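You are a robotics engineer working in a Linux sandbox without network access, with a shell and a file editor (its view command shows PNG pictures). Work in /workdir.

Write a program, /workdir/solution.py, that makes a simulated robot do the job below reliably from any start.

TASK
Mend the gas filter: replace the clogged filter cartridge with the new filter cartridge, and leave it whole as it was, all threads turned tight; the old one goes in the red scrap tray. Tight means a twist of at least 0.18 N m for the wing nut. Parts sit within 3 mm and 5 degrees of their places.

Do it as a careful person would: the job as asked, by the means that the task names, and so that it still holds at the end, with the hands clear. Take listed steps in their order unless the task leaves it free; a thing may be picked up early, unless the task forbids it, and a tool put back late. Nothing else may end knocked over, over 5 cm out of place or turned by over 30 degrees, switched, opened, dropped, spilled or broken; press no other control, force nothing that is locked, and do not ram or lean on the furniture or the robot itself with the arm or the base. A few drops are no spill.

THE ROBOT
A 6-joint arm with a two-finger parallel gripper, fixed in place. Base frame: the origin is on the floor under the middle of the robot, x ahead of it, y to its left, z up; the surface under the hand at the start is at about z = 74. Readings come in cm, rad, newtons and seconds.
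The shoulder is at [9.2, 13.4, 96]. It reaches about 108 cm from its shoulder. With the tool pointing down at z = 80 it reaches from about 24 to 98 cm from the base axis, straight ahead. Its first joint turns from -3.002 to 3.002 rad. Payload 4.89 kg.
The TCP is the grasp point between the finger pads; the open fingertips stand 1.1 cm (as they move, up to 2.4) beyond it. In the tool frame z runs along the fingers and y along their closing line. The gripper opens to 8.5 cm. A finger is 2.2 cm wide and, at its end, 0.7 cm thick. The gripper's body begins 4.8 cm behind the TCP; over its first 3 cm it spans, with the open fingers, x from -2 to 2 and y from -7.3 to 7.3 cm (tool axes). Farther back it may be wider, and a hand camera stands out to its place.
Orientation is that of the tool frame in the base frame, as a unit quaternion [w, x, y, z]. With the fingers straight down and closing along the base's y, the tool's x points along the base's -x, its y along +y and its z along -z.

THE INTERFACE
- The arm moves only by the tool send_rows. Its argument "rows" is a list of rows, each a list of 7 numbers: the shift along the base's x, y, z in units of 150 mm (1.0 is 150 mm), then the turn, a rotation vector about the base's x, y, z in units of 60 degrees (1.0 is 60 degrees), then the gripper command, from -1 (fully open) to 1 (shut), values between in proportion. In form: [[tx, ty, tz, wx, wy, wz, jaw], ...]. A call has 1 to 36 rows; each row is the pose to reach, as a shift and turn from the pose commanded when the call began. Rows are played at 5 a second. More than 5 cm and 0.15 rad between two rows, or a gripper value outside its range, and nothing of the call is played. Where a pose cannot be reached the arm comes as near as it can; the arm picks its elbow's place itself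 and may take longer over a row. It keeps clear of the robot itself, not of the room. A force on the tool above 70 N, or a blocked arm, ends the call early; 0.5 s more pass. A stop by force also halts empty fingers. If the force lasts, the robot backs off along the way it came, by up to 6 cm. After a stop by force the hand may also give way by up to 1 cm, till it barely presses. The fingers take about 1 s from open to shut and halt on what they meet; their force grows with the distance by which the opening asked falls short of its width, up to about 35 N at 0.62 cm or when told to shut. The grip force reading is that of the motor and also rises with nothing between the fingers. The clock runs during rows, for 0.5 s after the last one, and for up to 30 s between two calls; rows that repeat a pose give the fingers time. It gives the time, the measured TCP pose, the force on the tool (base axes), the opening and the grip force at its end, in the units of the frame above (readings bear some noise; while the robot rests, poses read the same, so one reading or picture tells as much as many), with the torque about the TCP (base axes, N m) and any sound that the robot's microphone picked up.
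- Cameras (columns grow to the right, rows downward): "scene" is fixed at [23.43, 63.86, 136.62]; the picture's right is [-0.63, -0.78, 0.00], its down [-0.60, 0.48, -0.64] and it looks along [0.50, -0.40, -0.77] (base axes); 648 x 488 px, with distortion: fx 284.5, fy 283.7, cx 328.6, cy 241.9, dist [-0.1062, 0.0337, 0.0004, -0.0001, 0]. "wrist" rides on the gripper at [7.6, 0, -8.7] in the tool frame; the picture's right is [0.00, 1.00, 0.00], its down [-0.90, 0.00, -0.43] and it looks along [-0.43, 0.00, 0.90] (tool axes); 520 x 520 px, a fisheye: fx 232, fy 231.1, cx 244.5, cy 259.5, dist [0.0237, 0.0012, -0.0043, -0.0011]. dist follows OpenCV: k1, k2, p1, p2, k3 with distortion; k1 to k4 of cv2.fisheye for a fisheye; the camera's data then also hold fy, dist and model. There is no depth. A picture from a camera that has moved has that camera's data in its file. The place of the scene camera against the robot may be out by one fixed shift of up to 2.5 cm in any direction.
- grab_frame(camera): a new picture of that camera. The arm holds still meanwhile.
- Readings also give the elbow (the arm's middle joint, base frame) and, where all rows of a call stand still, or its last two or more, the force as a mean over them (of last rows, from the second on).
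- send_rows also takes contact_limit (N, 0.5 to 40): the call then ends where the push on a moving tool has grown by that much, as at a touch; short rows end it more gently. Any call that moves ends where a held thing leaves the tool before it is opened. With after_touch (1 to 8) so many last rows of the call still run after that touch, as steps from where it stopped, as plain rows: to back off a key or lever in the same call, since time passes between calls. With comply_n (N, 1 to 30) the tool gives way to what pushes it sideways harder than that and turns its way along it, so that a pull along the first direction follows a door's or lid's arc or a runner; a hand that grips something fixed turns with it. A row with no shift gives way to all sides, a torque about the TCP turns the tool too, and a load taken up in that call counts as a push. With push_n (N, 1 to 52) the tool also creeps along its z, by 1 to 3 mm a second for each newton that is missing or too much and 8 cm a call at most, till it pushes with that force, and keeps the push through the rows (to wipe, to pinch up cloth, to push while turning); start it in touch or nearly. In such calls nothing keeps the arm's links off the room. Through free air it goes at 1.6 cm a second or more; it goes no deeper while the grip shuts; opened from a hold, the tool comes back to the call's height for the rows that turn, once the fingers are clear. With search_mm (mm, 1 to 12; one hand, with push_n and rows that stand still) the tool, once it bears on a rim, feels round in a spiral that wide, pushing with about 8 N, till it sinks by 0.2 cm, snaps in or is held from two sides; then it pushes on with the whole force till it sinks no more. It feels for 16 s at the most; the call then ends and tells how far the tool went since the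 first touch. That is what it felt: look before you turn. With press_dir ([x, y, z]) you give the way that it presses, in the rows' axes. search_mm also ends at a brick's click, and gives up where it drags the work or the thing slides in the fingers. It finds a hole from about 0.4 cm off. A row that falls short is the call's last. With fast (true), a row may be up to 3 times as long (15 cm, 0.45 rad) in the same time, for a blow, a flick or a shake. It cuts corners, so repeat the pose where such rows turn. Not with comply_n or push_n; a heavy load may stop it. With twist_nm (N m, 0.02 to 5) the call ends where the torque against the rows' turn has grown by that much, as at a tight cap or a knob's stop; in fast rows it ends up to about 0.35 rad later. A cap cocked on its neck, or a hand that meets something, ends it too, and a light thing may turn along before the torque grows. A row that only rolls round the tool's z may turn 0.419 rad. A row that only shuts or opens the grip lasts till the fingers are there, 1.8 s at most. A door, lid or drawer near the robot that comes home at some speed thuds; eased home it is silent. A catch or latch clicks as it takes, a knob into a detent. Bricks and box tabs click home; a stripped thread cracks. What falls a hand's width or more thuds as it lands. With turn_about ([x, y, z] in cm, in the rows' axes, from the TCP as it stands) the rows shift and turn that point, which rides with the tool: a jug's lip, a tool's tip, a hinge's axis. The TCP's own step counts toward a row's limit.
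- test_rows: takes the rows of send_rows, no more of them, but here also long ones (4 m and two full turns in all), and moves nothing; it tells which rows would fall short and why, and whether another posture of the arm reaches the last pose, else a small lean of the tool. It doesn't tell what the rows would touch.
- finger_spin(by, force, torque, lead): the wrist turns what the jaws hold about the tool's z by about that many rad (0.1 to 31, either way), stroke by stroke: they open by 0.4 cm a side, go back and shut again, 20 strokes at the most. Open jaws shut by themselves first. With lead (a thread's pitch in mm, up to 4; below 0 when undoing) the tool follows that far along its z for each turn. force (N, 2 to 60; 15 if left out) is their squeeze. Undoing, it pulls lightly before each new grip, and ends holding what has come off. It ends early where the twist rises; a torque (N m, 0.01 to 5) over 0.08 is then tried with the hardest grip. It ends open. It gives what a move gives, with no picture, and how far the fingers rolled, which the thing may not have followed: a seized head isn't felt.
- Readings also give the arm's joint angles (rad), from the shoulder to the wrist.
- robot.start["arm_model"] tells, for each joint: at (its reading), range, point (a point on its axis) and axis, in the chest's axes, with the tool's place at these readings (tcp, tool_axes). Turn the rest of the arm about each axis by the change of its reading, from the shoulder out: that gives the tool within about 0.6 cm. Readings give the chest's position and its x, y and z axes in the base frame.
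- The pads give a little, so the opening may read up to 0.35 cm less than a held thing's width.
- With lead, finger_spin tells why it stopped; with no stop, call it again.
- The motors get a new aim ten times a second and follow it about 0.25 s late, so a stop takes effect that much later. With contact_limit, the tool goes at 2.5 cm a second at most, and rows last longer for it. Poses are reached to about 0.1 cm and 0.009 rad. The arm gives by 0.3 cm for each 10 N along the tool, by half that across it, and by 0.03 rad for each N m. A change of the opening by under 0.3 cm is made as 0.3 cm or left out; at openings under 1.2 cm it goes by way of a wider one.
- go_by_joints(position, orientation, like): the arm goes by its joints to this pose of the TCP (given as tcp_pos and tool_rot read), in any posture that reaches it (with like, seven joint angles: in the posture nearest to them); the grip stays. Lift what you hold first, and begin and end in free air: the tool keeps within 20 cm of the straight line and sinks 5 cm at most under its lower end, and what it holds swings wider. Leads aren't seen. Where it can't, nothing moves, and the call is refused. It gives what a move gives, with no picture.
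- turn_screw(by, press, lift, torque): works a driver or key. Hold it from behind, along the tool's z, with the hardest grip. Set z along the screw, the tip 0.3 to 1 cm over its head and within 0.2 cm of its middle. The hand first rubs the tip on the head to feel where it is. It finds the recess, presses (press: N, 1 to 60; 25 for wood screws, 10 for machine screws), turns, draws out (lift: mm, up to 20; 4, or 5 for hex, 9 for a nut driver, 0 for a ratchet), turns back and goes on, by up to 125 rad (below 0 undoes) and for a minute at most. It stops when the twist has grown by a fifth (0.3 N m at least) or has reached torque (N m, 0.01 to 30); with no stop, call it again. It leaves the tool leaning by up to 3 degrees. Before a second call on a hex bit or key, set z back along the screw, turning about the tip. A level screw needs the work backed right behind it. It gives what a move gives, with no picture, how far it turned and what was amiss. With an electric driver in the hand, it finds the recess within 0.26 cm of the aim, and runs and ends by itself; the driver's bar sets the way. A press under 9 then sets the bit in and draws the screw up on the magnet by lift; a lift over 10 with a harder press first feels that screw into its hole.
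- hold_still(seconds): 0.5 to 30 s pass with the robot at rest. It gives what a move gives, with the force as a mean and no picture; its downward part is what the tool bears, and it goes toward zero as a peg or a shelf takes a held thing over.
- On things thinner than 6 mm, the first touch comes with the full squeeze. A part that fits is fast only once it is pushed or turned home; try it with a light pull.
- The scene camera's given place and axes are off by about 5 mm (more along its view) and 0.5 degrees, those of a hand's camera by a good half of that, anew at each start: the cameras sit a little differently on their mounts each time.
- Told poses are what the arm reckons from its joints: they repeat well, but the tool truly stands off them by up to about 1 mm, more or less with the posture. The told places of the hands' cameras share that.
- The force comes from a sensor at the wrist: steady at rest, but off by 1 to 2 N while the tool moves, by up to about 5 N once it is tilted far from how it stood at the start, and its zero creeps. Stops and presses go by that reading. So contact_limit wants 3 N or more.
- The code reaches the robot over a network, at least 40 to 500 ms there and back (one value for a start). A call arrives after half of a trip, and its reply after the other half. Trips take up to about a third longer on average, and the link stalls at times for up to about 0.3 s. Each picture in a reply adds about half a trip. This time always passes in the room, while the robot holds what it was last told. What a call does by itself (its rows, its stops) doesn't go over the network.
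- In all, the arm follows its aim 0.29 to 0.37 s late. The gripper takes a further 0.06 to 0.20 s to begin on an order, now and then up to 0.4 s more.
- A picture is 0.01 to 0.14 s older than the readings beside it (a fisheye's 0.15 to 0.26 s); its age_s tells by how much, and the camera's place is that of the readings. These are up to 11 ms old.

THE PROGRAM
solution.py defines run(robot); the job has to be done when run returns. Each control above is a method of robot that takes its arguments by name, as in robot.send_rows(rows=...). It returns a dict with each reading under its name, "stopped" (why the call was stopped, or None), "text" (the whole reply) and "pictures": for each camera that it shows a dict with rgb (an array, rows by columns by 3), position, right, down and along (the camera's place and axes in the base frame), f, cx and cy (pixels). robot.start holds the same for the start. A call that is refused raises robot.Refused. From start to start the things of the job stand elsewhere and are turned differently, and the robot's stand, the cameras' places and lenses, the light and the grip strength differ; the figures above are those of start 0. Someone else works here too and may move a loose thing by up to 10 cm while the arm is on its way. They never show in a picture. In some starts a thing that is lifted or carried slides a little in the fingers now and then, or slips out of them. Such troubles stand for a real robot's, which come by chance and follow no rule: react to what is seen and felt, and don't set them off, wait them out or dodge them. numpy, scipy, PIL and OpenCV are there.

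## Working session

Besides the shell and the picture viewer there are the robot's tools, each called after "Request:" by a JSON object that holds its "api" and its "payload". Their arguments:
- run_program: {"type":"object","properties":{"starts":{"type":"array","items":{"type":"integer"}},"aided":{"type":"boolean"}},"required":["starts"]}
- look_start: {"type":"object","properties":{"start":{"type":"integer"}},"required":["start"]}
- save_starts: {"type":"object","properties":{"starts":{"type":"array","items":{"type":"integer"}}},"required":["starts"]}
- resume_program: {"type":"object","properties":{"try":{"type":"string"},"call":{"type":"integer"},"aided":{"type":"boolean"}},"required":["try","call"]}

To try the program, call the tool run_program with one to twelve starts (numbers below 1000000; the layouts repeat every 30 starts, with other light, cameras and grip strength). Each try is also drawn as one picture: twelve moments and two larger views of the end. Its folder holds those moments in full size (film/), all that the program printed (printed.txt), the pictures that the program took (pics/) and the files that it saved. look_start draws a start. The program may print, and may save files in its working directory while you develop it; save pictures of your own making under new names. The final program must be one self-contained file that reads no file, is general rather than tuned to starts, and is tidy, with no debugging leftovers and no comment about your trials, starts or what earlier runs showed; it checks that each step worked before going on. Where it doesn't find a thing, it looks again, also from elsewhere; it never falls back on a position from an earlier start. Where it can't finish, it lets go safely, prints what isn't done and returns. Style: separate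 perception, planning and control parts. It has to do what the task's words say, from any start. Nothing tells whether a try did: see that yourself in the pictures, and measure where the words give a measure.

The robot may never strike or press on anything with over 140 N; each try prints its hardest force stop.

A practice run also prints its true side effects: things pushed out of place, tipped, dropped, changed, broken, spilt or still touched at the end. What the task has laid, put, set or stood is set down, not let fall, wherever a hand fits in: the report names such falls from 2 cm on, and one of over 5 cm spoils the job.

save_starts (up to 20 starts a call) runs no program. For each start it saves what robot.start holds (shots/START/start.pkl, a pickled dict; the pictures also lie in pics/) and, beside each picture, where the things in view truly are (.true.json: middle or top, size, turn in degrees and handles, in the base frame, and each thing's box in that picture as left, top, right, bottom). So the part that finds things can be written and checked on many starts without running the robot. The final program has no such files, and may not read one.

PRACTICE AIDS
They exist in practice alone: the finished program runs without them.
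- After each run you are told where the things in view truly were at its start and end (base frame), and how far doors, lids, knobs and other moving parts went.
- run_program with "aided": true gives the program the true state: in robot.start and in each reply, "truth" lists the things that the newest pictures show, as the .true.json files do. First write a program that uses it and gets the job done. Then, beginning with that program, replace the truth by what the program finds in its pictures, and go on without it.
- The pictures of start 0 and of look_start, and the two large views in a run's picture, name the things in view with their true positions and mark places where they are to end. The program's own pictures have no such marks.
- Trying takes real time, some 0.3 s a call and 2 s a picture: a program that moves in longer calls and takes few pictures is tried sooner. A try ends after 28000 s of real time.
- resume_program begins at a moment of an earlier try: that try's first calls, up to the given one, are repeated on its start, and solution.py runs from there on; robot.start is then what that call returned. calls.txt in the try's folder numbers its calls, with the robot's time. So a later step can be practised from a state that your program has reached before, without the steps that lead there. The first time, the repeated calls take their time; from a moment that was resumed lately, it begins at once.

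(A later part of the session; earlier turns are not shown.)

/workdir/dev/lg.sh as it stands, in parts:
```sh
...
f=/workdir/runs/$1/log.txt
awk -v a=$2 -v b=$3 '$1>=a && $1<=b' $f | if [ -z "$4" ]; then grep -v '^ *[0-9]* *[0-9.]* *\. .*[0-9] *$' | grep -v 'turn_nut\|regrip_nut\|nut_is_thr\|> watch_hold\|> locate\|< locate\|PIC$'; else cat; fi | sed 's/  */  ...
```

```bash
cd /workdir; cat > dev/brief.sh <<'E'
#!/bin/bash
# brief.sh run from to part
awk -v a=$2 -v b=$3 '$1>=a && $1<=b' /workdir/runs/$1/log.txt | grep -E "> fetch|PIC .*$4|STOP|! (fetch|transfer|pick|find)|> pick_from|< confirm|< descend|< find |> stand_on|< lower_onto" | sed -E 's/ +/ /g; s/STOP stopped in/S/; s/, / /g; s/: the force.*//; s/; the comm.*//; s/ T -?[0-9.]+//' | python3 -c "
import sys,re
for l in sys.stdin:
    l=re.sub(r'(?!$4)\b(nut|ring|clogged|new|tray|bowl)\[[^]]*\] y-?\d+ t\d+ ?','',l.rstrip()); w=l.split(); print(' '.join(w[:1]+w[2:])[:115])"
E
chmod +x dev/brief.sh; echo 378; dev/brief.sh 045_start378 961 1030 nut; echo 365; dev/brief.sh 045_start365 479 900 nut | head -42; echo 361; dev/brief.sh 045_start361 326 1300 nut | head -34
```

```text
378
968 PIC nut[62.6 -56.4 75.1] y-172 t0
984 < confirm Pl([55.87 -52.23 73.99] w0)
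984 < find Pl([62.70 -56.40 74.00] w-170)
984 > pick_from_bench nut
986 ! pick_from_bench PartLost
1007 < confirm Pl([55.84 -52.25 74.00] w0)
1007 < find Pl([62.70 -56.45 74.00] w8)
1007 > pick_from_bench nut
1009 < confirm Pl([62.73 -56.40 74.00] w10)
1011 . 19 contact [63.13 -56.51 78.68] y-14 F [0.6 1.7 0.9] w 5.64 g 0.1 S row 15
1011 < descend_round False
1014 ! pick_from_bench PartLost
365
486 PIC nut[57.2 21.6 75.1] y149 t119
610 < find Pl([57.70 22.40 75.88] w-33 t117 h-125)
610 > fetch nut Pl([57.70 22.40 75.88] w-33 t117 h-125)
612 . 17 contact [56.08 20.5 78.2] y34 F [0.2 -0.3 -0.3] w 5.52 g 0.1 S row 17
613 ! fetch PartLost
618 PIC nut[57.3 21.6 75.1] y149 t119
706 < confirm Pl([41.12 36.89 74.02] w0)
748 < find Pl([57.60 22.47 75.88] w-29 t117 h-121)
748 > fetch nut Pl([57.60 22.47 75.88] w-29 t117 h-121)
751 . 17 contact [56.07 20.37 77.66] y-151 F [0.4 -0.2 0.0] w 5.52 g 0.1 S row 17
752 ! fetch PartLost
757 PIC nut[57.5 21.6 75.1] y150 t119
773 < find Pl([57.86 22.44 75.87] w-31 t116 h-122)
773 > fetch nut Pl([57.86 22.44 75.87] w-31 t116 h-122)
775 . 17 contact [56.76 20.94 78.16] y24 F [0.5 0.4 -0.4] w 5.24 g 0.1 S row 17
776 ! fetch PartLost
781 PIC nut[57.6 21.5 75.1] y150 t119
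797 < find Pl([57.91 22.42 75.78] w-29 t115 h-121)
797 > fetch nut Pl([57.91 22.42 75.78] w-29 t115 h-121)
800 . 10 contact [56.39 20.76 76.57] y-161 F [0.5 0.1 1.0] w 5.24 g 0.1 S row 10
802 ! fetch PartLost
807 PIC nut[58.0 21.3 75.1] y163 t119
823 < find Pl([58.11 22.14 76.12] w-17 t123 h-111)
823 > fetch nut Pl([58.11 22.14 76.12] w-17 t123 h-111)
826 . 10 contact [56.62 21.92 76.85] y-21 F [0.5 0.2 -0.4] w 3.81 g 0.1 S row 10
828 ! fetch PartLost
833 PIC nut[57.4 20.8 75.1] y130 t119
855 < find Pl([58.03 21.49 75.87] w-50 t116 h-140)
855 > fetch nut Pl([58.03 21.49 75.87] w-50 t116 h-140)
858 . 10 contact [56.61 20.5 76.75] y10 F [-0.2 0.0 0.3] w 5.24 g 0.0 S row 10
860 ! fetch PartLost
865 PIC nut[57.6 20.5 75.1] y133 t119
881 < find Pl([58.22 21.23 75.80] w-47 t113 h-138)
881 > fetch nut Pl([58.22 21.23 75.80] w-47 t113 h-138)
883 . 17 contact [56.39 19.52 78.2] y38 F [-0.7 0.2 -0.3] w 5.64 g 0.1 S row 17
884 ! fetch PartLost
889 PIC nut[57.7 20.5 75.1] y134 t119
361
333 PIC nut[66.9 -12.6 79.4] y-124 t83
349 < find Pl([71.48 -29.97 74.98] w-103 t96 h165)
349 > fetch nut Pl([71.48 -29.97 74.98] w-103 t96 h165)
352 . 10 contact [68.85 -29.27 76.34] y-206 F [0.0 1.2 1.0] w 5.6 g 0.3 S row 6
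354 ! fetch PartLost
411 < confirm Pl([72.59 5.94 74.00] w0)
519 < find Pl([70.50 -31.32 74.00] w49)
519 > fetch nut Pl([70.50 -31.32 74.00] w49)
522 . 19 contact [69.71 -32.32 77.59] y-122 F [0.1 -0.2 -0.1] w 3.01 g 0.0 S row 19
523 ! fetch PartLost
654 < find Pl([66.03 -37.69 74.00] w-23)
654 > fetch nut Pl([66.03 -37.69 74.00] w-23)
657 . 17 contact [65.95 -38.43 78.73] y-98 F [-0.6 0.2 -0.4] w 5.6 g 0.0 S row 14
658 ! fetch PartLost
775 < find Pl([70.56 -31.01 74.00] w51)
775 > fetch nut Pl([70.56 -31.01 74.00] w51)
777 . 17 contact [69.78 -31.97 78.17] y54 F [0.0 0.1 -0.3] w 2.91 g 0.2 S row 16
778 ! fetch PartLost
899 < find Pl([66.03 -37.50 74.00] w160)
899 > fetch nut Pl([66.03 -37.50 74.00] w160)
901 . 17 contact [65.97 -37.45 78.91] y85 F [0.3 0.6 1.1] w 5.5 g 0.2 S row 14
902 ! fetch PartLost
1043 < find Pl([58.95 -85.42 74.00] w26)
1043 > fetch nut Pl([58.95 -85.42 74.00] w26)
1046 . 10 contact [58.79 -84.95 76.14] y-65 F [-0.8 1.0 2.0] w 5.63 g 0.8 S row 10
1048 ! fetch PartLost
1275 ! find JobError the wing nut was not found
1275 ! transfer JobError the wing nut was not found
```

```bash
cd /workdir; ls; cat build.sh; wc -l src/*.py; ls dev
```

```text
build.sh
dev
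dump.py
mont.py
pics
runs
shots
solution.py
src
src_v1
src_v2
src_v3
src_v4
start0
#!/bin/bash
# build.sh [dev]: assemble solution.py
cd /workdir; python - "$@" <<'P'
import glob,sys
t='\n\n\n'.join(open(f).read().strip('\n') for f in sorted(glob.glob('src/p*.py')))+'\n'
for a in sys.argv[1:]: t+=open('dev/'+a+'.py').read()
open('solution.py','w').write(t); compile(t,'s','exec'); print(len(t.split('\n')),'lines')
P
   260 src/p0_head.py
   594 src/p1_perc.py
   435 src/p2_plan.py
   127 src/p3_ctrl.py
   678 src/p4_job.py
  2094 total
ba.pkl
ba.py
base.py
brief.sh
cal.pkl
cfg.py
cfgx.py
degrade.py
dropx.py
e1.py
e10.py
e11.py
e12.py
e13.py
e14.py
e2.py
e3.py
e4.py
e5.py
e6.py
e7.py
e8.py
e9.py
ed.py
ev.py
falls.py
fallsx.py
fe.py
geo.py
inject.py
lay.py
lay2.py
lg.sh
lib.py
logger.py
margins.py
meas.py
nearby.py
nocomp.py
probe.py
py
scenes.pkl
scenes.py
sheet.py
slips.py
sv.py
t1.py
t10.py
t11.py
t12.py
t13.py
t14.py
t15.py
t16.py
t17.py
t18.py
t19.py
t2.py
t20.py
t21.py
t22.py
t23.py
t24.py
t25.py
t26.py
t27.py
t28.py
t29.py
t3.py
t30.py
t31.py
t4.py
t5.py
t6.py
t7.py
t8.py
t9.py
t_col.py
t_leaf.py
t_moved.py
t_plan.py
t_post.py
t_shots.py
t_sil.py
view.py
```

```bash
cd /workdir; cat src/p0_head.py src/p4_job.py
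```

```text
"""Replace the clogged cartridge of the gas filter with the new one.

The filter is a stack on a centre post: cartridge, swarf catcher ring, bowl, wing nut.
The stack is taken down, the old cartridge is set in the scrap tray, and the stack is
built up again round the new one. A part that leaves the fingers is looked for, stood
upright if it has fallen over, and taken again.

Units are cm, rad, N and N m, in the base frame unless said otherwise.
"""
from contextlib import suppress
from dataclasses import dataclass, replace
from functools import cached_property
from itertools import product

import cv2
import numpy as np
from scipy.optimize import least_squares
from scipy.spatial.transform import Rotation

# ======================================================================================
# The things of the job
# ======================================================================================

UP = np.array([0.0, 0.0, 1.0])
BENCH, GREY, BRASS, RED = range(4)      # colour classes

BENCH_Z = 74.0
STUD_TOP = 11.2                         # heights are above the bench
VALVE_RADIUS = 7.7
VALVE_BLOCKS = ((0.0, 12.4, 8.0, 0.6),  # plate, body, coil, pipe: middle, length, width, height
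                (0.0, 6.4, 6.4, 4.7), (5.4, 4.4, 3.2, 4.0), (-4.6, 2.8, 1.4, 3.1))
TRAY_SIZE, TRAY_FLOOR = (14.0, 11.0, 3.0), 0.4
LEAFLET_SIZE = (42.0, 19.3, 26.5)
THREAD_PITCH = 0.125
WING_OUTLINE = ((0.8, 0.3), (1.45, 0.6), (2.0, 1.1), (2.2, 1.6), (2.1, 2.05), (1.7, 2.2), (1.15, 1.85), (0.8, 1.2))
WING_SPAN, WING_HEIGHT = 4.4, 2.2
FLAT_ANGLE = np.pi / 8                  # between the nut's wings and a flat of its hub
FINGER_WIDTH = 2.2
STANDING_TILT = 0.55                    # a part set down with less tilt settles upright


@dataclass(frozen=True)
class Part:
    """A round part; heights are above its own underside."""
    name: str
    radius: float
    height: float
    bore: float         # radius of the hole in its top
    seat: float         # height of its underside above the bench, when in the filter
    width: float        # between the finger pads
    tips: float         # height of the fingertips when it is gripped
    top: tuple          # colour classes of its top and of its flank
    flank: tuple
    arcs: tuple         # edges that show well: (radius, height, "near" or "far" half)
    wings: tuple = ()

    @cached_property
    def pieces(self):
        """The corners of the convex pieces that it is made of."""
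        body = cylinder(np.zeros(3), self.radius, self.height)
        wings = [np.array([(side * r, y, z) for r, z in self.wings for y in (-0.18, 0.18)])
                 for side in (1, -1) if self.wings]
        if self.height > self.radius or wings:
            return [body, *wings]
        walls = np.stack([body, cylinder(np.zeros(3), self.bore, self.height)]).reshape(4, -1, 3)
        return [np.roll(walls, -k, 1)[:, :3].reshape(-1, 3) for k in range(0, walls.shape[1], 2)]

    @cached_property
    def corners(self):
        return np.concatenate(self.pieces)

    @cached_property
    def middle(self):
        return self.corners[:, 2].max() / 2 * UP

    @cached_property
    def extent(self):
        """The radius of a ball round its middle that holds it."""
        return float(np.linalg.norm(self.corners - self.middle, axis=1).max())


NUT = Part("wing nut", 0.88, 1.1, 0.42, 10.32, 1.66, 0.2, (GREY, BRASS), (),
           ((0.81, 1.14, "far"), (0.87, 0.02, "near"), (0.37, 1.21, "far"), (0.37, 1.16, "near")), WING_OUTLINE)
BOWL = Part("filter bowl", 2.7, 5.9, 0.47, 4.42, 5.4, 2.6, (BRASS,), (GREY, BRASS),
            ((2.65, 5.72, "far"), (2.63, 5.82, "near"), (2.72, 0.07, "near"),
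             (0.39, 5.96, "near"), (0.4, 5.68, "far")))
RING = Part("swarf catcher ring", 1.5, 1.0, 0.75, 8.8, 3.0, 0.15, (GREY,), (GREY,),
            ((1.45, 1.03, "far"), (1.5, 0.12, "near"), (0.69, 0.95, "near"), (0.68, 0.93, "far")))
NEW_CARTRIDGE = Part("new filter cartridge", 1.9, 4.4, 0.75, 4.4, 3.75, 1.5, (GREY,), (BRASS,),
                     ((1.86, 4.45, "far"), (1.89, 4.24, "near"), (1.88, 0.07, "near"),
                      (0.71, 4.43, "near"), (0.68, 4.2, "far")))
OLD_CARTRIDGE = replace(NEW_CARTRIDGE, name="clogged filter cartridge", flank=(GREY, BRASS))


@dataclass(frozen=True)
class Placement:
    """Where a part is: the middle of its underside, and its axes; a nut's wings lie along the first."""
    foot: np.ndarray
    axes: np.ndarray

    @classmethod
    def upright(cls, foot, wings=0.0):
        return cls(foot, Rotation.from_rotvec(wings * UP).as_matrix())

    @property
    def axis(self):
        return self.axes[:, 2]

    @property
    def wings(self):
        return direction(self.axes[:, 0])

    @property
    def tilt(self):
        return float(np.arccos(np.clip(self.axis[2], -1, 1)))

    def carry(self, points):
        """Points of the part's own frame, as they lie in this placement."""
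        return self.foot + points @ self.axes.T

    def shifted(self, shift):
        return replace(self, foot=self.foot + shift)

    def turned(self, angle, pivot):
        turn = Placement.upright(pivot, angle)
        return Placement(turn.carry(self.foot - pivot), turn.axes @ self.axes)

    def end_for_end(self, part):
        """The part in the same room, the other way round."""
        return Placement(self.carry(part.height * UP), self.axes * [1.0, -1.0, -1.0])

    def underside(self, part):
        """The point below the part's middle that is level with its lowest corner."""
        return point(self.carry(part.middle), self.carry(part.corners)[:, 2].min())


@dataclass(frozen=True)
class Pose:
    """A pose of the tool: it faces along yaw, camera behind, fingers tipped forward by lean."""
    pos: np.ndarray
    yaw: float
    lean: float = 0.0

    @cached_property
    def axes(self):
        (x, level), (y, rising) = np.cos([self.yaw, self.lean]), np.sin([self.yaw, self.lean])
        return np.array([[-x * level, -y, x * rising], [-y * level, x, y * rising], [-rising, 0.0, -level]])

    def at_height(self, z):
        return replace(self, pos=point(self.pos, z))

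    def shifted(self, shift):
        return replace(self, pos=self.pos + shift)

    def towards(self, other, share):
        return Pose(self.pos + share * (other.pos - self.pos),
                    self.yaw + share * (other.yaw - self.yaw),
                    self.lean + share * (other.lean - self.lean))

    def steps_to(self, other, step, turn_step):
        """Evenly spaced poses up to other, at most step and turn_step apart."""
        turn = np.hypot(other.yaw - self.yaw, other.lean - self.lean)
        shares = even_shares(max(np.linalg.norm(other.pos - self.pos) / step, turn / turn_step))
        return [self.towards(other, float(share)) for share in shares[:, 0]]


@dataclass(frozen=True)
class Hold:
    """How a part sits between the finger pads."""
    part: Part
    inside: Placement   # in the tool frame
    lean: float         # the tool's lean at which the part is to be set down

    @classmethod
    def between(cls, part, place, pose):
        """The hold that a tool at pose has on a part at place."""
        return cls(part, Placement((place.foot - pose.pos) @ pose.axes, pose.axes.T @ place.axes), pose.lean)

    def placement(self, pose):
        return Placement(pose.pos + pose.axes @ self.inside.foot, pose.axes @ self.inside.axes)

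    @property
    def stands(self):
        """Whether the part will come to stand upright when it is set down."""
        return self.placement(Pose(UP, 0.0, self.lean)).tilt < STANDING_TILT

    def underside(self, pose):
        return self.placement(pose).underside(self.part)

    def pose_for(self, foot, yaw):
        """The tool's pose that has the part's underside at foot."""
        pose = Pose(foot, yaw, self.lean)
        return pose.shifted(foot - self.underside(pose))

    def sunk(self, distance):
        """The hold after the part has slid down along its axis."""
        return replace(self, inside=self.inside.shifted(-distance * self.inside.axis))


class JobError(Exception):
    """The job cannot go on."""


class NoWay(JobError):
    """The hand cannot get to where it is wanted."""


class PartLost(Exception):
    """The part is not where it was thought to be."""


def point(xy, z):
    return np.array([xy[0], xy[1], z], float)


def heading(angle):
    """Level unit vectors at these angles."""
    return np.stack([np.cos(angle), np.sin(angle), np.zeros_like(angle, float)], -1)


def direction(vector):
    return float(np.arctan2(vector[1], vector[0]))


def unit(vectors):
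    return vectors / np.maximum(np.linalg.norm(vectors, axis=-1, keepdims=True), 1e-9)


def level_distance(a, b):
    return np.linalg.norm(np.asarray(a)[..., :2] - np.asarray(b)[..., :2], axis=-1)


def wrap(angle, period=2 * np.pi):
    return (angle + period / 2) % period - period / 2


def even_shares(steps):
    """A column of shares that rise evenly to 1, in at least so many steps."""
    count = max(1, int(np.ceil(steps)))
    return np.arange(1, count + 1)[:, None] / count


def cylinder(foot, radius, height):
    rim = foot + radius * heading(np.linspace(0, 2 * np.pi, 16, endpoint=False))
    return np.concatenate([rim, rim + height * UP])


def block(foot, turn, middle, length, width, height):
    """The corners of a block that stands on the line through foot, its middle this far along it."""
    corners = product((middle - length / 2, middle + length / 2), (-width / 2, width / 2), (0.0, height))
    return Placement.upright(foot, turn).carry(np.array(list(corners)))


def valve_pieces(foot, turn):
    return [block(foot, turn, *sizes) for sizes in VALVE_BLOCKS]


def fingertip_reach(opening):
    """How far the fingertips stand beyond the TCP; they swing on parallel links."""
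    return np.sqrt(5.715 ** 2 - (opening / 2 - 0.45) ** 2) - 3.3
# ======================================================================================
# The job
# ======================================================================================

ATTEMPTS = 4
POST_MARGIN = 1.5       # between a carried part and the top of the stud
SEAT_TOLERANCE = 0.25
FINAL_TWIST = 0.33


class Job:
    def __init__(self, robot):
        self.robot = robot
        self.arm = Arm(robot)
        self.scene = Scene(ArmShape(robot.start))
        self.mount_error = np.zeros(3)
        self.wings = 0.0            # line of the nut's wings as the filter was found
        self.hold = None            # how the carried part sits
        self.sight_error = None     # how much too high the camera sees it; None if it is not upright
        self.lost_at = None         # where a part was last known to be
        self.tried_grips = []
        self.guesses = []           # places at which a lost part was only half seen
        self.moved_aside = set()

    # ---- Looking and getting about ---------------------------------------------------

    def look(self):
        view = View(self.arm.picture("wrist"), (self.arm.measured.pos, self.arm.tool_axes), self.arm.width)
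        view.correct(self.mount_error)
        return view

    def travel(self, goal, tries=3):
        """Go to a pose through free air, with or without a part."""
        arm = self.arm
        for _ in range(tries):
            corners = self.scene.route(arm.pose, goal, max(arm.width, arm.opening), self.hold)
            stopped = arm.move(*corners, step=2.5 if self.hold else 3.5, rest=2)
            self.check_grip()
            if not stopped and not arm.pressed:
                return
            arm.move(arm.pose.shifted(3.0 * UP), step=1.0)
        raise NoWay("the arm was stopped on its way")

    def look_from(self, pose):
        self.travel(pose)
        return self.look()

    def try_view(self, pose):
        """The view from pose; None if the hand does not get there at once."""
        try:
            self.travel(pose, tries=1)
        except NoWay:
            return None
        return self.look()

    def look_round(self, place, height):
        """Views of place from several sides."""
        poses = self.scene.viewpoints(place, height)
        if poses and abs(poses[-1].yaw - self.arm.pose.yaw) < abs(poses[0].yaw - self.arm.pose.yaw):
            poses.reverse()
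        self.arm.opening = FULL_OPENING
        return [view for view in map(self.try_view, poses) if view]

    def rise(self):
        """Straight up, until the open fingers are clear."""
        self.arm.move(self.scene.headroom(self.arm.pose, FULL_OPENING), step=1.5, rest=2)

    # ---- Survey ----------------------------------------------------------------------

    def spot_tray(self):
        """The rough place of the tray, which shows from afar and is close to the filter."""
        def views():
            yield View(self.robot.start["pictures"]["scene"])
            yield self.look()
            for yaw in (1.2, -1.2):
                yield self.look_from(replace(self.arm.pose, yaw=yaw, lean=0.3))
                yield View(self.arm.picture("scene"))

        for view in views():
            tray = find_tray(view, point([40, 0], BENCH_Z), 90, 1.0)
            if tray:
                return tray[0]
        raise JobError("the scrap tray was not found")

    def survey(self):
        """Find the filter, the tray, the leaflet, the new cartridge and the bare bench."""
        scene, views = self.scene, []
        self.arm.move(self.arm.pose.at_height(max(self.arm.pose.pos[2], OVERLOOK_Z)))
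        tray = self.spot_tray()
        for side, turn in ((0, 0), (12, 1.0), (-12, -1.0)):
            views.append(self.look_from(scene.overlook(tray, side, turn)))
            foot, score = best_place(views, filter_score, tray, 45, 0.7, 8.0 * UP)
            if score > 0.45:
                break
        if score < 0.3:
            raise JobError("the filter was not found")
        nearer = np.sign((tray - foot) @ heading(scene.shape.bearing(foot) + np.pi / 2))
        for side, turn in ((0, 0), (-12 * nearer, -0.7 * nearer)):
            views.append(self.look_from(scene.overlook(foot, side, turn)))
        scene.assume_closed(best_place(views[-2:], filter_score, foot, 4, 0.25, 8.0 * UP)[0])
        scene.tray = find_tray(views[0], tray, 20, 0.5) or (tray, 0.0)
        scene.leaflet = find_leaflet(views, scene.filter)
        scene.bench = BenchMap(scene.filter, views)
        scene.note_strange_things()
        place = self.locate(NEW_CARTRIDGE, views, scene.filter, 45) or self.search(NEW_CARTRIDGE, scene.filter)
        if place is None:
            raise JobError("the new filter cartridge was not found")
        scene.loose[NEW_CARTRIDGE] = place
        scene.note_strange_things()

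    def measure_filter(self):
        """Find the filter's axis, the nut's wings, the valve's turn and the wrist camera's mount error."""
        scene, views = self.scene, []
        for twist in (0.0, -0.6):
            views += [self.look_from(pose) for pose in scene.filter_viewpoints(twist)]
            mount_error, foot, agreeing = calibrate(views, scene.seat(BOWL))
< truncated lines 377-608 >

    def lower_onto(self, foot, creep=99.0):
        """Lower the part onto foot, the last creep cm slowly; how far above foot it touches."""
        arm = self.arm
        pose = self.hold.pose_for(foot, arm.pose.yaw)
        stopped = None
        if arm.pose.pos[2] > pose.pos[2] + creep:
            stopped = arm.move(pose.shifted(creep * UP), step=0.5, contact_limit=TOUCH)
        if not stopped:
            arm.move(pose.shifted(-0.8 * UP), step=0.2, contact_limit=TOUCH)
        self.check_grip()
        return self.hold.underside(arm.measured)[2] - foot[2]

    def stand_on(self, foot, allowance=1.2):
        """Set the part that hangs above foot down there, unless it touches more than allowance too early."""
        part = self.hold.part
        self.watch_hold()
        if self.lower_onto(foot, 1.5) > allowance:
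            self.lift(HOVER_HEIGHT)
            return False
        self.scene.loose[part] = Placement.upright(foot, self.hold.placement(self.arm.pose).wings)
        self.release()
        return True

    def park(self, roomy=False):
        """Stand the carried part on a free place of the bench."""
        taken = []
        for _ in range(ATTEMPTS):
            spot = self.scene.parking_spot(self.hold.part, 13.0 if roomy or not self.hold.stands else 7.0, taken)
            self.carry_over(spot, HOVER_HEIGHT)
            if self.stand_on(spot, 1.2 + 2.0 * len(taken)):
                return True
            taken.append(spot)
        raise JobError(f"the {self.hold.part.name} could not be set down")

    def put_in_tray(self):
        scene = self.scene
        for _ in range(ATTEMPTS):
            floor = scene.tray[0] + TRAY_FLOOR * UP
            self.carry_over(floor, HOVER_HEIGHT)
            if shows_tray_floor(self.look(), floor) and self.stand_on(floor):
                return self.scrap_is_in_tray()
            self.carry_over(floor, 2.5 * HOVER_HEIGHT, self.arm.pose.yaw)
            scene.tray = find_tray(self.look(), scene.tray[0], 24, 0.5) or scene.tray
        raise JobError("the clogged cartridge could not be set in the tray")

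    def scrap_is_in_tray(self):
        scene = self.scene
        self.arm.opening = FULL_OPENING
        view = self.look_from(scene.overlook(scene.tray[0]).shifted(-8.0 * UP))
        scene.tray = find_tray(view, scene.tray[0], 24, 0.5) or scene.tray
        foot, score = best_place([view], lambda views, feet: standing_score(views, OLD_CARTRIDGE, feet, RED),
                                 scene.tray[0] + TRAY_FLOOR * UP, 6.0, 0.3, OLD_CARTRIDGE.height * UP)
        if score > 0.2:
            scene.loose[OLD_CARTRIDGE] = Placement.upright(foot)
        return score > 0.2

    def align_over_post(self, yaw):
        """Hang the part upright and centred above the stud."""
        for _ in range(3):
            hold = self.hold
            self.carry_over(self.scene.filter, STUD_TOP + POST_MARGIN, yaw)
            self.watch_hold()
            if self.hold is hold:
                return

    def put_on_post(self):
        arm, scene, part = self.arm, self.scene, self.hold.part
        seat = scene.seat(part)
        self.align_over_post(scene.carrying_yaw(self.hold, seat, STUD_TOP + POST_MARGIN, scene.shape.bearing(seat)))
        self.lower_onto(seat)
        for searches_left in (2, 1, 0):
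            self.watch_hold()
            if self.hold.underside(arm.measured)[2] < seat[2] + SEAT_TOLERANCE:
                scene.stack[part] = Placement.upright(seat)
                self.release()
                self.check_seated(part)
                return True
            if searches_left:
                arm.feel_for_hole(10)
        self.lift(STUD_TOP + POST_MARGIN)
        self.park()
        return False

    def check_seated(self, part):
        """The part counts as lost unless the camera shows it in its seat."""
        scene, seat = self.scene, self.scene.seat(part)
        foot, score = fit_height(self.look(), part, seat, -0.4, 1.2)
        if score > 0.5 and abs(foot[2] - seat[2]) < SEAT_TOLERANCE:
            return
        del scene.stack[part]
        place = self.find_on_filter(part)
        if place is None or not np.allclose(place.foot, seat):
            raise PartLost
        scene.stack[part] = place

    # ---- The wing nut ----------------------------------------------------------------

    def regrip_nut(self, way):
        """Let go of the threaded nut and take it again with room to turn it this way.

        Gives the force reading in between.
        """
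        arm, place = self.arm, self.hold.placement(self.arm.pose)
        place = Placement.upright(point(self.scene.filter, place.foot[2]), place.wings)
        pose = self.scene.nut_grip(place.foot, place.wings, way)
        self.hold = None
        arm.set_opening(approach_opening(NUT))
        arm.roll(pose.yaw - arm.pose.yaw)
        arm.move(pose, rest=2)
        unloaded = arm.upward_force
        if not arm.close_on(NUT):
            raise PartLost
        self.hold = Hold.between(NUT, place, pose)
        return unloaded

    def nut_is_threaded(self, unloaded):
        """Whether the held nut resists a light pull."""
        arm, pose = self.arm, self.arm.pose
        arm.move(pose.shifted(0.35 * UP), step=0.2, rest=3)
        self.check_grip()
        if unloaded - arm.upward_force < 2.5:
            stopped = arm.move(pose.shifted(1.0 * UP), step=0.15, contact_limit=TOUCH)
            self.check_grip()
            if not stopped:
                return False
        arm.move(pose, step=0.2)
        return True

    def turn_nut(self, way, **options):
        """One stroke, following the thread; way 1 undoes. Gives why it was stopped."""
        angle = way * min(np.pi, self.scene.shape.room_to_turn(self.arm.pose, way))
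        stopped = self.arm.roll(angle, THREAD_PITCH * angle / (2 * np.pi), **options)
        self.check_grip()
        return stopped

    def unscrew_nut(self, unloaded):
        """Turn the held nut until it is off the thread; one that only lies on the stud is not turned."""
        if not self.nut_is_threaded(unloaded):
            return
        for _ in range(30):
            self.turn_nut(1)
            if not self.nut_is_threaded(unloaded):
                return
            unloaded = self.regrip_nut(1)
        raise JobError("the wing nut does not come off")

    def start_nut(self):
        """Set the carried nut on the stud and turn it; whether its thread has caught."""
        arm, scene = self.arm, self.scene
        tip = scene.filter + STUD_TOP * UP
        yaw = scene.nut_grip(tip, self.wings + 0.4, -1).yaw
        for attempt in range(ATTEMPTS):
            self.align_over_post(yaw)
            unloaded = arm.upward_force
            aim = tip + 0.15 * np.sqrt(attempt) * heading(2.4 * attempt)
            arm.move(self.hold.pose_for(aim + 0.8 * UP, yaw), step=0.5)
            self.lower_onto(aim)
            arm.move(self.hold.pose_for(aim, yaw).at_height(arm.pose.pos[2] - 0.12), rest=2)
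            self.turn_nut(-1, step=0.2, twist_nm=0.15)
            if self.nut_is_threaded(unloaded):
                place = Placement.upright(tip - 0.2 * UP, self.hold.placement(arm.pose).wings)
                scene.stack[NUT], self.hold = place, Hold.between(NUT, place, arm.pose)
                return True
            self.lift(STUD_TOP + POST_MARGIN)
        return False

    def run_nut_down(self):
        """Turn the started nut until the twist rises; whether it went the whole length of the thread."""
        turned = np.pi
        for _ in range(30):
            self.regrip_nut(-1)
            yaw = self.arm.pose.yaw
            stopped = self.turn_nut(-1, step=0.2, twist_nm=0.15)
            turned += yaw - self.arm.pose.yaw
            if stopped:
                break
        self.scene.stack[NUT] = self.hold.placement(self.arm.pose)
        return THREAD_PITCH * turned / (2 * np.pi) > STUD_TOP - NUT.seat - SEAT_TOLERANCE - 0.05

    def tighten_nut(self):
        """Turn the nut on in small steps; whether it then bears the final twist at rest."""
        arm = self.arm
        self.regrip_nut(-1)
        for _ in range(30):
            arm.roll(-0.05)
            arm.rest()
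            self.check_grip()
            if arm.twist > FINAL_TWIST:
                arm.roll(0.02)
                return True
        return False

    def fit_nut(self):
        """Screw the carried nut home; one that is held aslant cannot be turned, and is parked for a new grip."""
        if abs(self.hold.lean) > 0.05 or not self.start_nut():
            self.park(roomy=True)
            return False
        tight = any(self.run_nut_down() and self.tighten_nut() for _ in range(2))
        self.scene.stack[NUT] = Placement.upright(self.scene.seat(NUT), self.hold.placement(self.arm.pose).wings)
        self.release()
        if not tight:
            raise PartLost
        self.check_seated(NUT)
        return True

    # ---- Parts that have left the fingers --------------------------------------------

    def recover(self, part):
        """Find a lost part; if it has fallen over or lies awkwardly, stand it on a free place."""
        scene = self.scene
        place = self.find(part, self.lost_at)
        room = min(scene.distance(place.foot + 0.3 * UP), scene.beyond_tray(place.foot))
        if place.tilt < 0.1 and level_distance(place.foot, scene.filter) < 0.1:
            scene.stack[part] = place
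        elif self.clear_neighbour(part, place):
            self.lost_at = place.foot
        elif place.tilt < 0.2 and room > part.extent + 1.0 and scene.choose_grip(part, place):
            scene.loose[part] = place
        else:
            self.fetch(part, place)

    def clear_neighbour(self, part, place):
        """Move aside a loose part that crowds the part at place, if it can be gripped; whether one was moved."""
        scene, neighbour = self.scene, self.scene.neighbour(part, place)
        if neighbour is None or neighbour in self.moved_aside:
            return False
        self.moved_aside.add(neighbour)
        scene.loose[part] = place
        movable = scene.choose_grip(neighbour, scene.loose[neighbour]) is not None
        if movable:
            self.transfer(neighbour, self.park)
        del scene.loose[part]
        return movable

    def fetch(self, part, place):
        """Grip a part in any attitude, turn it as upright as the hand can and park it."""
        arm, scene = self.arm, self.scene
        _, pose, arm.opening, hold = scene.righting_grip(part, place, self.tried_grips)
        self.tried_grips.append(pose)
        self.travel(scene.headroom(pose.shifted(3.0 * UP), arm.opening))
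        stopped = arm.move(pose.shifted(0.5 * UP), step=0.4, contact_limit=TOUCH)
        stopped = stopped or arm.move(pose.shifted(-0.5 * UP), step=0.1, contact_limit=TOUCH - 1)
        if stopped and arm.pose.pos[2] > pose.pos[2] + 0.5:
            self.rise()
            raise PartLost
        width = pinch(part, hold.placement(pose), pose.yaw)[1]
        if stopped:     # the fingertips stretch out as they close
            stretch = fingertip_reach(width) - fingertip_reach(arm.opening)
            arm.move(arm.pose.shifted((stretch * np.cos(pose.lean) + 0.04) * UP), rest=1)
        arm.set_opening(max(0.0, width - 1.2), rows=3)
        if not arm.gripping or abs(arm.width - width) > 0.9:
            raise PartLost
        self.hold, self.sight_error = hold, None
        outwards = point(place.carry(part.middle) - scene.filter, 0.0)
        if np.linalg.norm(outwards) < 2 * part.extent:
            self.lift(STUD_TOP + POST_MARGIN)
        else:
            if part is BOWL and np.linalg.norm(outwards) < VALVE_RADIUS + part.extent:      # it may hook on the coil
                arm.move(arm.pose.shifted(1.6 * unit(outwards) + 0.2 * UP), step=0.2, contact_limit=2 * TOUCH)
            self.lift(hold.underside(scene.headroom(pose, arm.width, hold))[2] - BENCH_Z)
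        self.park()
        self.lost_at, self.tried_grips = scene.loose.pop(part).foot, []

    # ---- The whole -------------------------------------------------------------------

    def transfer(self, part, deliver):
        """Pick a part up from wherever it is and deliver it, anew until that has worked."""
        scene, self.tried_grips = self.scene, []
        for _ in range(8 * ATTEMPTS):
            try:
                if part in scene.stack:
                    self.pick_from_post(part)
                elif part in scene.loose:
                    self.pick_from_bench(part)
                else:
                    self.recover(part)
                if self.hold and deliver():
                    return
            except PartLost:
                self.lost_at = self.arm.measured.pos
                self.let_go()
                scene.stack.pop(part, None)
                scene.loose.pop(part, None)
        raise JobError(f"the {part.name} could not be put in its place")

    def finish(self):
        """Check from above that the scrap is still in its tray, and leave the hand there."""
        if not self.scrap_is_in_tray():
            self.transfer(OLD_CARTRIDGE, self.put_in_tray)

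    def steps(self):
        """The steps of the job, in order."""
        def move(part, deliver):
            return lambda: self.transfer(part, deliver)

        return [("find the things", self.survey),
                ("measure the filter", self.measure_filter),
                ("take off the wing nut", move(NUT, self.park)),
                ("take off the bowl", move(BOWL, self.park)),
                ("take off the ring", move(RING, self.park)),
                ("put the clogged cartridge in the tray", move(OLD_CARTRIDGE, self.put_in_tray)),
                ("fit the new cartridge", move(NEW_CARTRIDGE, self.put_on_post)),
                ("fit the ring", move(RING, self.put_on_post)),
                ("fit the bowl", move(BOWL, self.put_on_post)),
                ("fit and tighten the wing nut", move(NUT, self.fit_nut)),
                ("check the tray", self.finish)]

    def give_up(self):
        """Set down what the hand holds, on a free place if that can be done, and clear the hand."""
        if self.hold and self.hold.part not in self.scene.stack:
            with suppress(Exception):
                if level_distance(self.arm.pose.pos, self.scene.filter) < 4.0:
                    self.lift(STUD_TOP + POST_MARGIN)
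                self.park()
        with suppress(self.robot.Refused):
            self.let_go()


def run(robot):
    job = Job(robot)
    steps = job.steps()
    for index, (_, step) in enumerate(steps):
        try:
            step()
        except Exception as error:      # whatever it is, the hand is to be left empty and clear
            job.give_up()
            print(f"Stopped: {error}. Not done: " + "; ".join(name for name, _ in steps[index:]) + ".")
            return
    print("The filter is mended.")
```

```bash
cd /workdir; sed -n 112,352p src/p4_job.py
```

```text
        """Find the filter's axis, the nut's wings, the valve's turn and the wrist camera's mount error."""
        scene, views = self.scene, []
        for twist in (0.0, -0.6):
            views += [self.look_from(pose) for pose in scene.filter_viewpoints(twist)]
            mount_error, foot, agreeing = calibrate(views, scene.seat(BOWL))
            wings, contrast = wing_angle(views, point(foot, BENCH_Z + NUT.seat), BRASS)
            if agreeing >= 4 and contrast > 0.3:
                self.mount_error, self.wings = mount_error, wings
                scene.assume_closed(point(foot, BENCH_Z), wings)
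                scene.valve_turn = find_valve_turn(views, scene.filter)
                return
        raise JobError("the filter could not be measured")

    # ---- Finding parts ---------------------------------------------------------------

    def locate(self, part, views, middle, reach):
        """Roughly where the views show the part standing on the bench near middle, or None."""
        others = [place.foot for other, place in self.scene.loose.items() if other is not part]

        def free(feet):
            gaps = [level_distance(feet, foot) for foot in others]
            return np.min(gaps + [level_distance(feet, self.scene.filter) - 2.0], 0) > 2.5

        foot, score = best_place(views, lambda views, feet: standing_score(views, part, feet),
                                 point(middle, BENCH_Z), reach, min(0.4, part.radius / 5),
                                 np.array([(part.radius + part.bore) / 2, 0.0, part.height]), free)
        return Placement.upright(foot) if score > 0.35 else None

    def confirm(self, part, view, foot):
        """The placement of the part if the view shows it standing close to foot, or None."""
        foot, quality = refine_standing(view, part, foot, 0.8)
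        wings, contrast = wing_angle([view], foot, BENCH) if part is NUT else (0.0, 1.0)
        return Placement.upright(foot, wings) if quality > 0.6 and contrast > 0.45 else None

    def find_on_filter(self, part):
        """Where the part is on the post, or the nut on the bowl's top; None if it is not there."""
        seat = self.scene.seat(part)
        views = self.look_round(self.scene.filter + STUD_TOP * UP, 5.0)
        place, quality = fit_on_post(views, part, seat)
        if quality > 0.65 and place.tilt < 0.1 and level_distance(place.foot, seat) < 0.25:
            foot = point(seat, place.foot[2]) if place.foot[2] > seat[2] + SEAT_TOLERANCE else seat
            return Placement.upright(foot, wing_angle(views, foot, BRASS)[0] if part is NUT else 0.0)
        if part is NUT:
            known, top = self.scene.pieces(), cylinder(seat, BOWL.radius, 0.0)
            for spot in likely_spots(views, part, seat, 6.0, known, top, count=1):
                place, match = fit_silhouette(views, part, spot, known, top)
                return place if match > 0.55 else None
        return place if quality > 0.6 and part is not NUT else None

    def examine(self, part, spot, views):
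        """The placement of the part that best explains what shows at spot, and how sure that is; 1 is enough."""
        scene = self.scene
        if not scene.is_familiar(spot):
            place, match = fit_silhouette(views, part, spot, scene.pieces())
            if match < 0.6 or not scene.supports(part, place):
                return None, 0.0
        views = self.look_round(spot, 9.0) or views
        for other, there in scene.loose.items():
            if level_distance(there.foot, spot) < 12.0:
                found = (self.confirm(other, view, there.foot) for view in views)
                scene.loose[other] = next(filter(None, found), there)
        place, match = fit_silhouette(views, part, spot, scene.pieces())
        if not scene.supports(part, place) or (part is BOWL and brass_share(views, part, place) < 0.5):
            return None, 0.0
        if scene.is_familiar(place.underside(part)):
            return place, match / 0.55
        return place, float(match > 0.75 and scene.bench.is_bare_round(place.underside(part)))

    def search(self, part, near):
        """Search the bench outwards from near for a part in any attitude; gives its placement, or None.

        Where nothing shows plainly, the best half-hidden sighting is given; but no place more than twice.
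        """
        scene, visited, examined, sightings = self.scene, [], [], []
        for count in range(16):
            middle = scene.next_lookout(near, visited if count > 1 else [])
            if middle is None:
                break
            visited.append(middle)
            views = self.look_round(middle, 20.0)
            scene.bench.add(views)
            for spot in likely_spots(views, part, middle, 22.0, scene.pieces()) if views else ():
                if all(level_distance(spot, other) > 2.0 for other in examined):
                    examined.append(spot)
                    place, sureness = self.examine(part, spot, views)
                    if sureness >= 1.0:
                        return place
                    if sureness > 0.45 and sum(level_distance(place.foot, old) < 3.0 for old in self.guesses) < 2:
                        sightings.append((sureness - 0.2 * (scene.beyond_tray(place.foot) < 0), place))
        if not sightings or len(self.guesses) > ATTEMPTS:
            return None
        place = max(sightings, key=lambda sighting: sighting[0])[1]
        self.guesses.append(place.foot)
        return place

    def right_way_round(self, place):
        """The placement of a fallen bowl, turned end for end if its closed end is the other one."""
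        for end in (place, place.end_for_end(BOWL)):
            pose = self.scene.viewpoint_of_top(BOWL, end)
            view = pose and self.try_view(pose)
            if view:
                return end if hole_contrast(view, end) > 0.25 else end.end_for_end(BOWL)
        return place

    def find(self, part, near):
        """Find a part wherever it has got to from near."""
        for _ in range(2):
            place = self.find_on_filter(part) if level_distance(near, self.scene.filter) < 10.0 else None
            if place:
                return place
            place = self.search(part, near)
            if place:
                return self.right_way_round(place) if part is BOWL else place
            near = self.scene.filter
        raise JobError(f"the {part.name} was not found")

    # ---- Gripping --------------------------------------------------------------------

    def check_grip(self):
        if self.hold and not self.arm.gripping:
            raise PartLost

    def take_hold(self, part, place):
        """Close on the part that stands at place and note how it sits."""
        arm, foot = self.arm, place.foot
        if not arm.close_on(part):
            raise PartLost
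        view, wings = self.look(), place.wings
        if part in self.scene.loose:
            foot, _ = refine_standing(view, part, foot, 0.3)
        if part is NUT:
            wings = wing_angle([view], foot, BENCH if part in self.scene.loose else BRASS)[0]
        self.hold = Hold.between(part, Placement.upright(foot, wings), arm.measured)
        self.sight_error = fit_height(view, part, foot, -0.24, 0.24)[0][2] - foot[2]

    def watch_hold(self):
        """Look whether the carried part has slid down in the fingers."""
        self.check_grip()
        if self.sight_error is not None:
            expected = self.hold.placement(self.arm.measured).foot + self.sight_error * UP
            foot, score = fit_height(self.look(), self.hold.part, expected, -1.6, 0.8)
            if score > 0.4 and abs(expected[2] - foot[2]) > 0.13:
                self.hold = self.hold.sunk(expected[2] - foot[2])

    def lift(self, height):
        """Raise the held part until its underside is this far above the bench."""
        self.scene.loose.pop(self.hold.part, None)
        self.scene.stack.pop(self.hold.part, None)
        for _ in range(3):
            missing = BENCH_Z + height - self.hold.underside(self.arm.pose)[2]
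            if missing < 0.3:
                return
            stopped = self.arm.move(self.arm.pose.shifted(missing * UP), step=0.6, rest=2, contact_limit=15)
            self.check_grip()
            if stopped:
                raise PartLost
            self.watch_hold()

    def release(self):
        """Open the fingers gently and draw them away upwards."""
        arm, width = self.arm, self.arm.width
        opening = min(FULL_OPENING, max(width + 1.6, WING_SPAN + 1.2 if self.hold and self.hold.part is NUT else 0))
        self.hold = None
        arm.set_opening(min(opening, width + 0.6))
        arm.set_opening(opening)
        self.rise()

    def let_go(self):
        """Free the hand wherever it is; what it still holds is first lowered until it touches."""
        arm = self.arm
        if arm.gripping:
            arm.move(arm.pose.at_height(BENCH_Z + 1.5), step=0.4, contact_limit=TOUCH)
        self.release()

    def pick_from_bench(self, part):
        arm, scene = self.arm, self.scene
        for _ in range(ATTEMPTS):
            expected = scene.loose[part]
            pose = scene.choose_grip(part, expected)
            if pose is None:
                break
            arm.opening = FULL_OPENING
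            view = self.look_from(scene.headroom(pose.shifted((HOVER_HEIGHT - part.tips) * UP), FULL_OPENING))
            place = self.confirm(part, view, (self.locate(part, [view], expected.foot, 13) or expected).foot)
            if place is None:
                break
            scene.loose[part] = place
            if level_distance(place.foot, expected.foot) < 1.5:
                if self.descend_round(part, place):
                    self.take_hold(part, scene.loose[part])
                    self.lift(HOVER_HEIGHT)
                    return
                self.rise()
        raise PartLost

    def descend_round(self, part, place):
        """Bring the open fingers down round a part; whether it then stands between them."""
        arm = self.arm
        pose = self.scene.choose_grip(part, place)
        if pose is None:
            raise PartLost
        arm.opening = approach_opening(part)
        self.travel(self.scene.headroom(pose.shifted((HOVER_HEIGHT - part.tips) * UP), arm.opening))
        if arm.move(pose, step=0.5, rest=2, contact_limit=TOUCH + 1):
            return False
        seen = self.confirm(part, self.look(), place.foot)
        if seen is None:
            return False
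        self.scene.loose[part] = seen
        if part is NUT and abs(wrap(seen.wings - place.wings, np.pi)) > 0.3:
            return False
        arm.move(pose.shifted(seen.foot - place.foot), step=0.3)
        return True

    def pick_from_post(self, part):
        arm, scene, place = self.arm, self.scene, self.scene.stack[part]
        if part is NUT:
            pose = scene.nut_grip(place.foot, place.wings, 1)
        else:
            pose = grip_pose(part, place.foot, scene.shape.bearing(scene.filter))
        arm.opening = approach_opening(part)
        self.travel(pose.at_height(max(pose.pos[2], BENCH_Z + STUD_TOP) + 3.5))
        if arm.move(pose, step=0.4, rest=3, contact_limit=TOUCH + 1):
            raise PartLost
        unloaded = arm.upward_force
        self.take_hold(part, place)
        if part is NUT:
            self.unscrew_nut(unloaded)
        self.lift(STUD_TOP + POST_MARGIN)

    # ---- Putting down; each tells whether the part is then where it was meant to go ----

    def carry_over(self, foot, height, yaw=None):
        """Carry the part until it hangs above foot, this far above the bench."""
        if yaw is None:
            yaw = self.scene.carrying_yaw(self.hold, foot, height, self.arm.pose.yaw)
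        self.travel(self.hold.pose_for(point(foot, BENCH_Z + height), yaw))

    def lower_onto(self, foot, creep=99.0):
        """Lower the part onto foot, the last creep cm slowly; how far above foot it touches."""
        arm = self.arm
```

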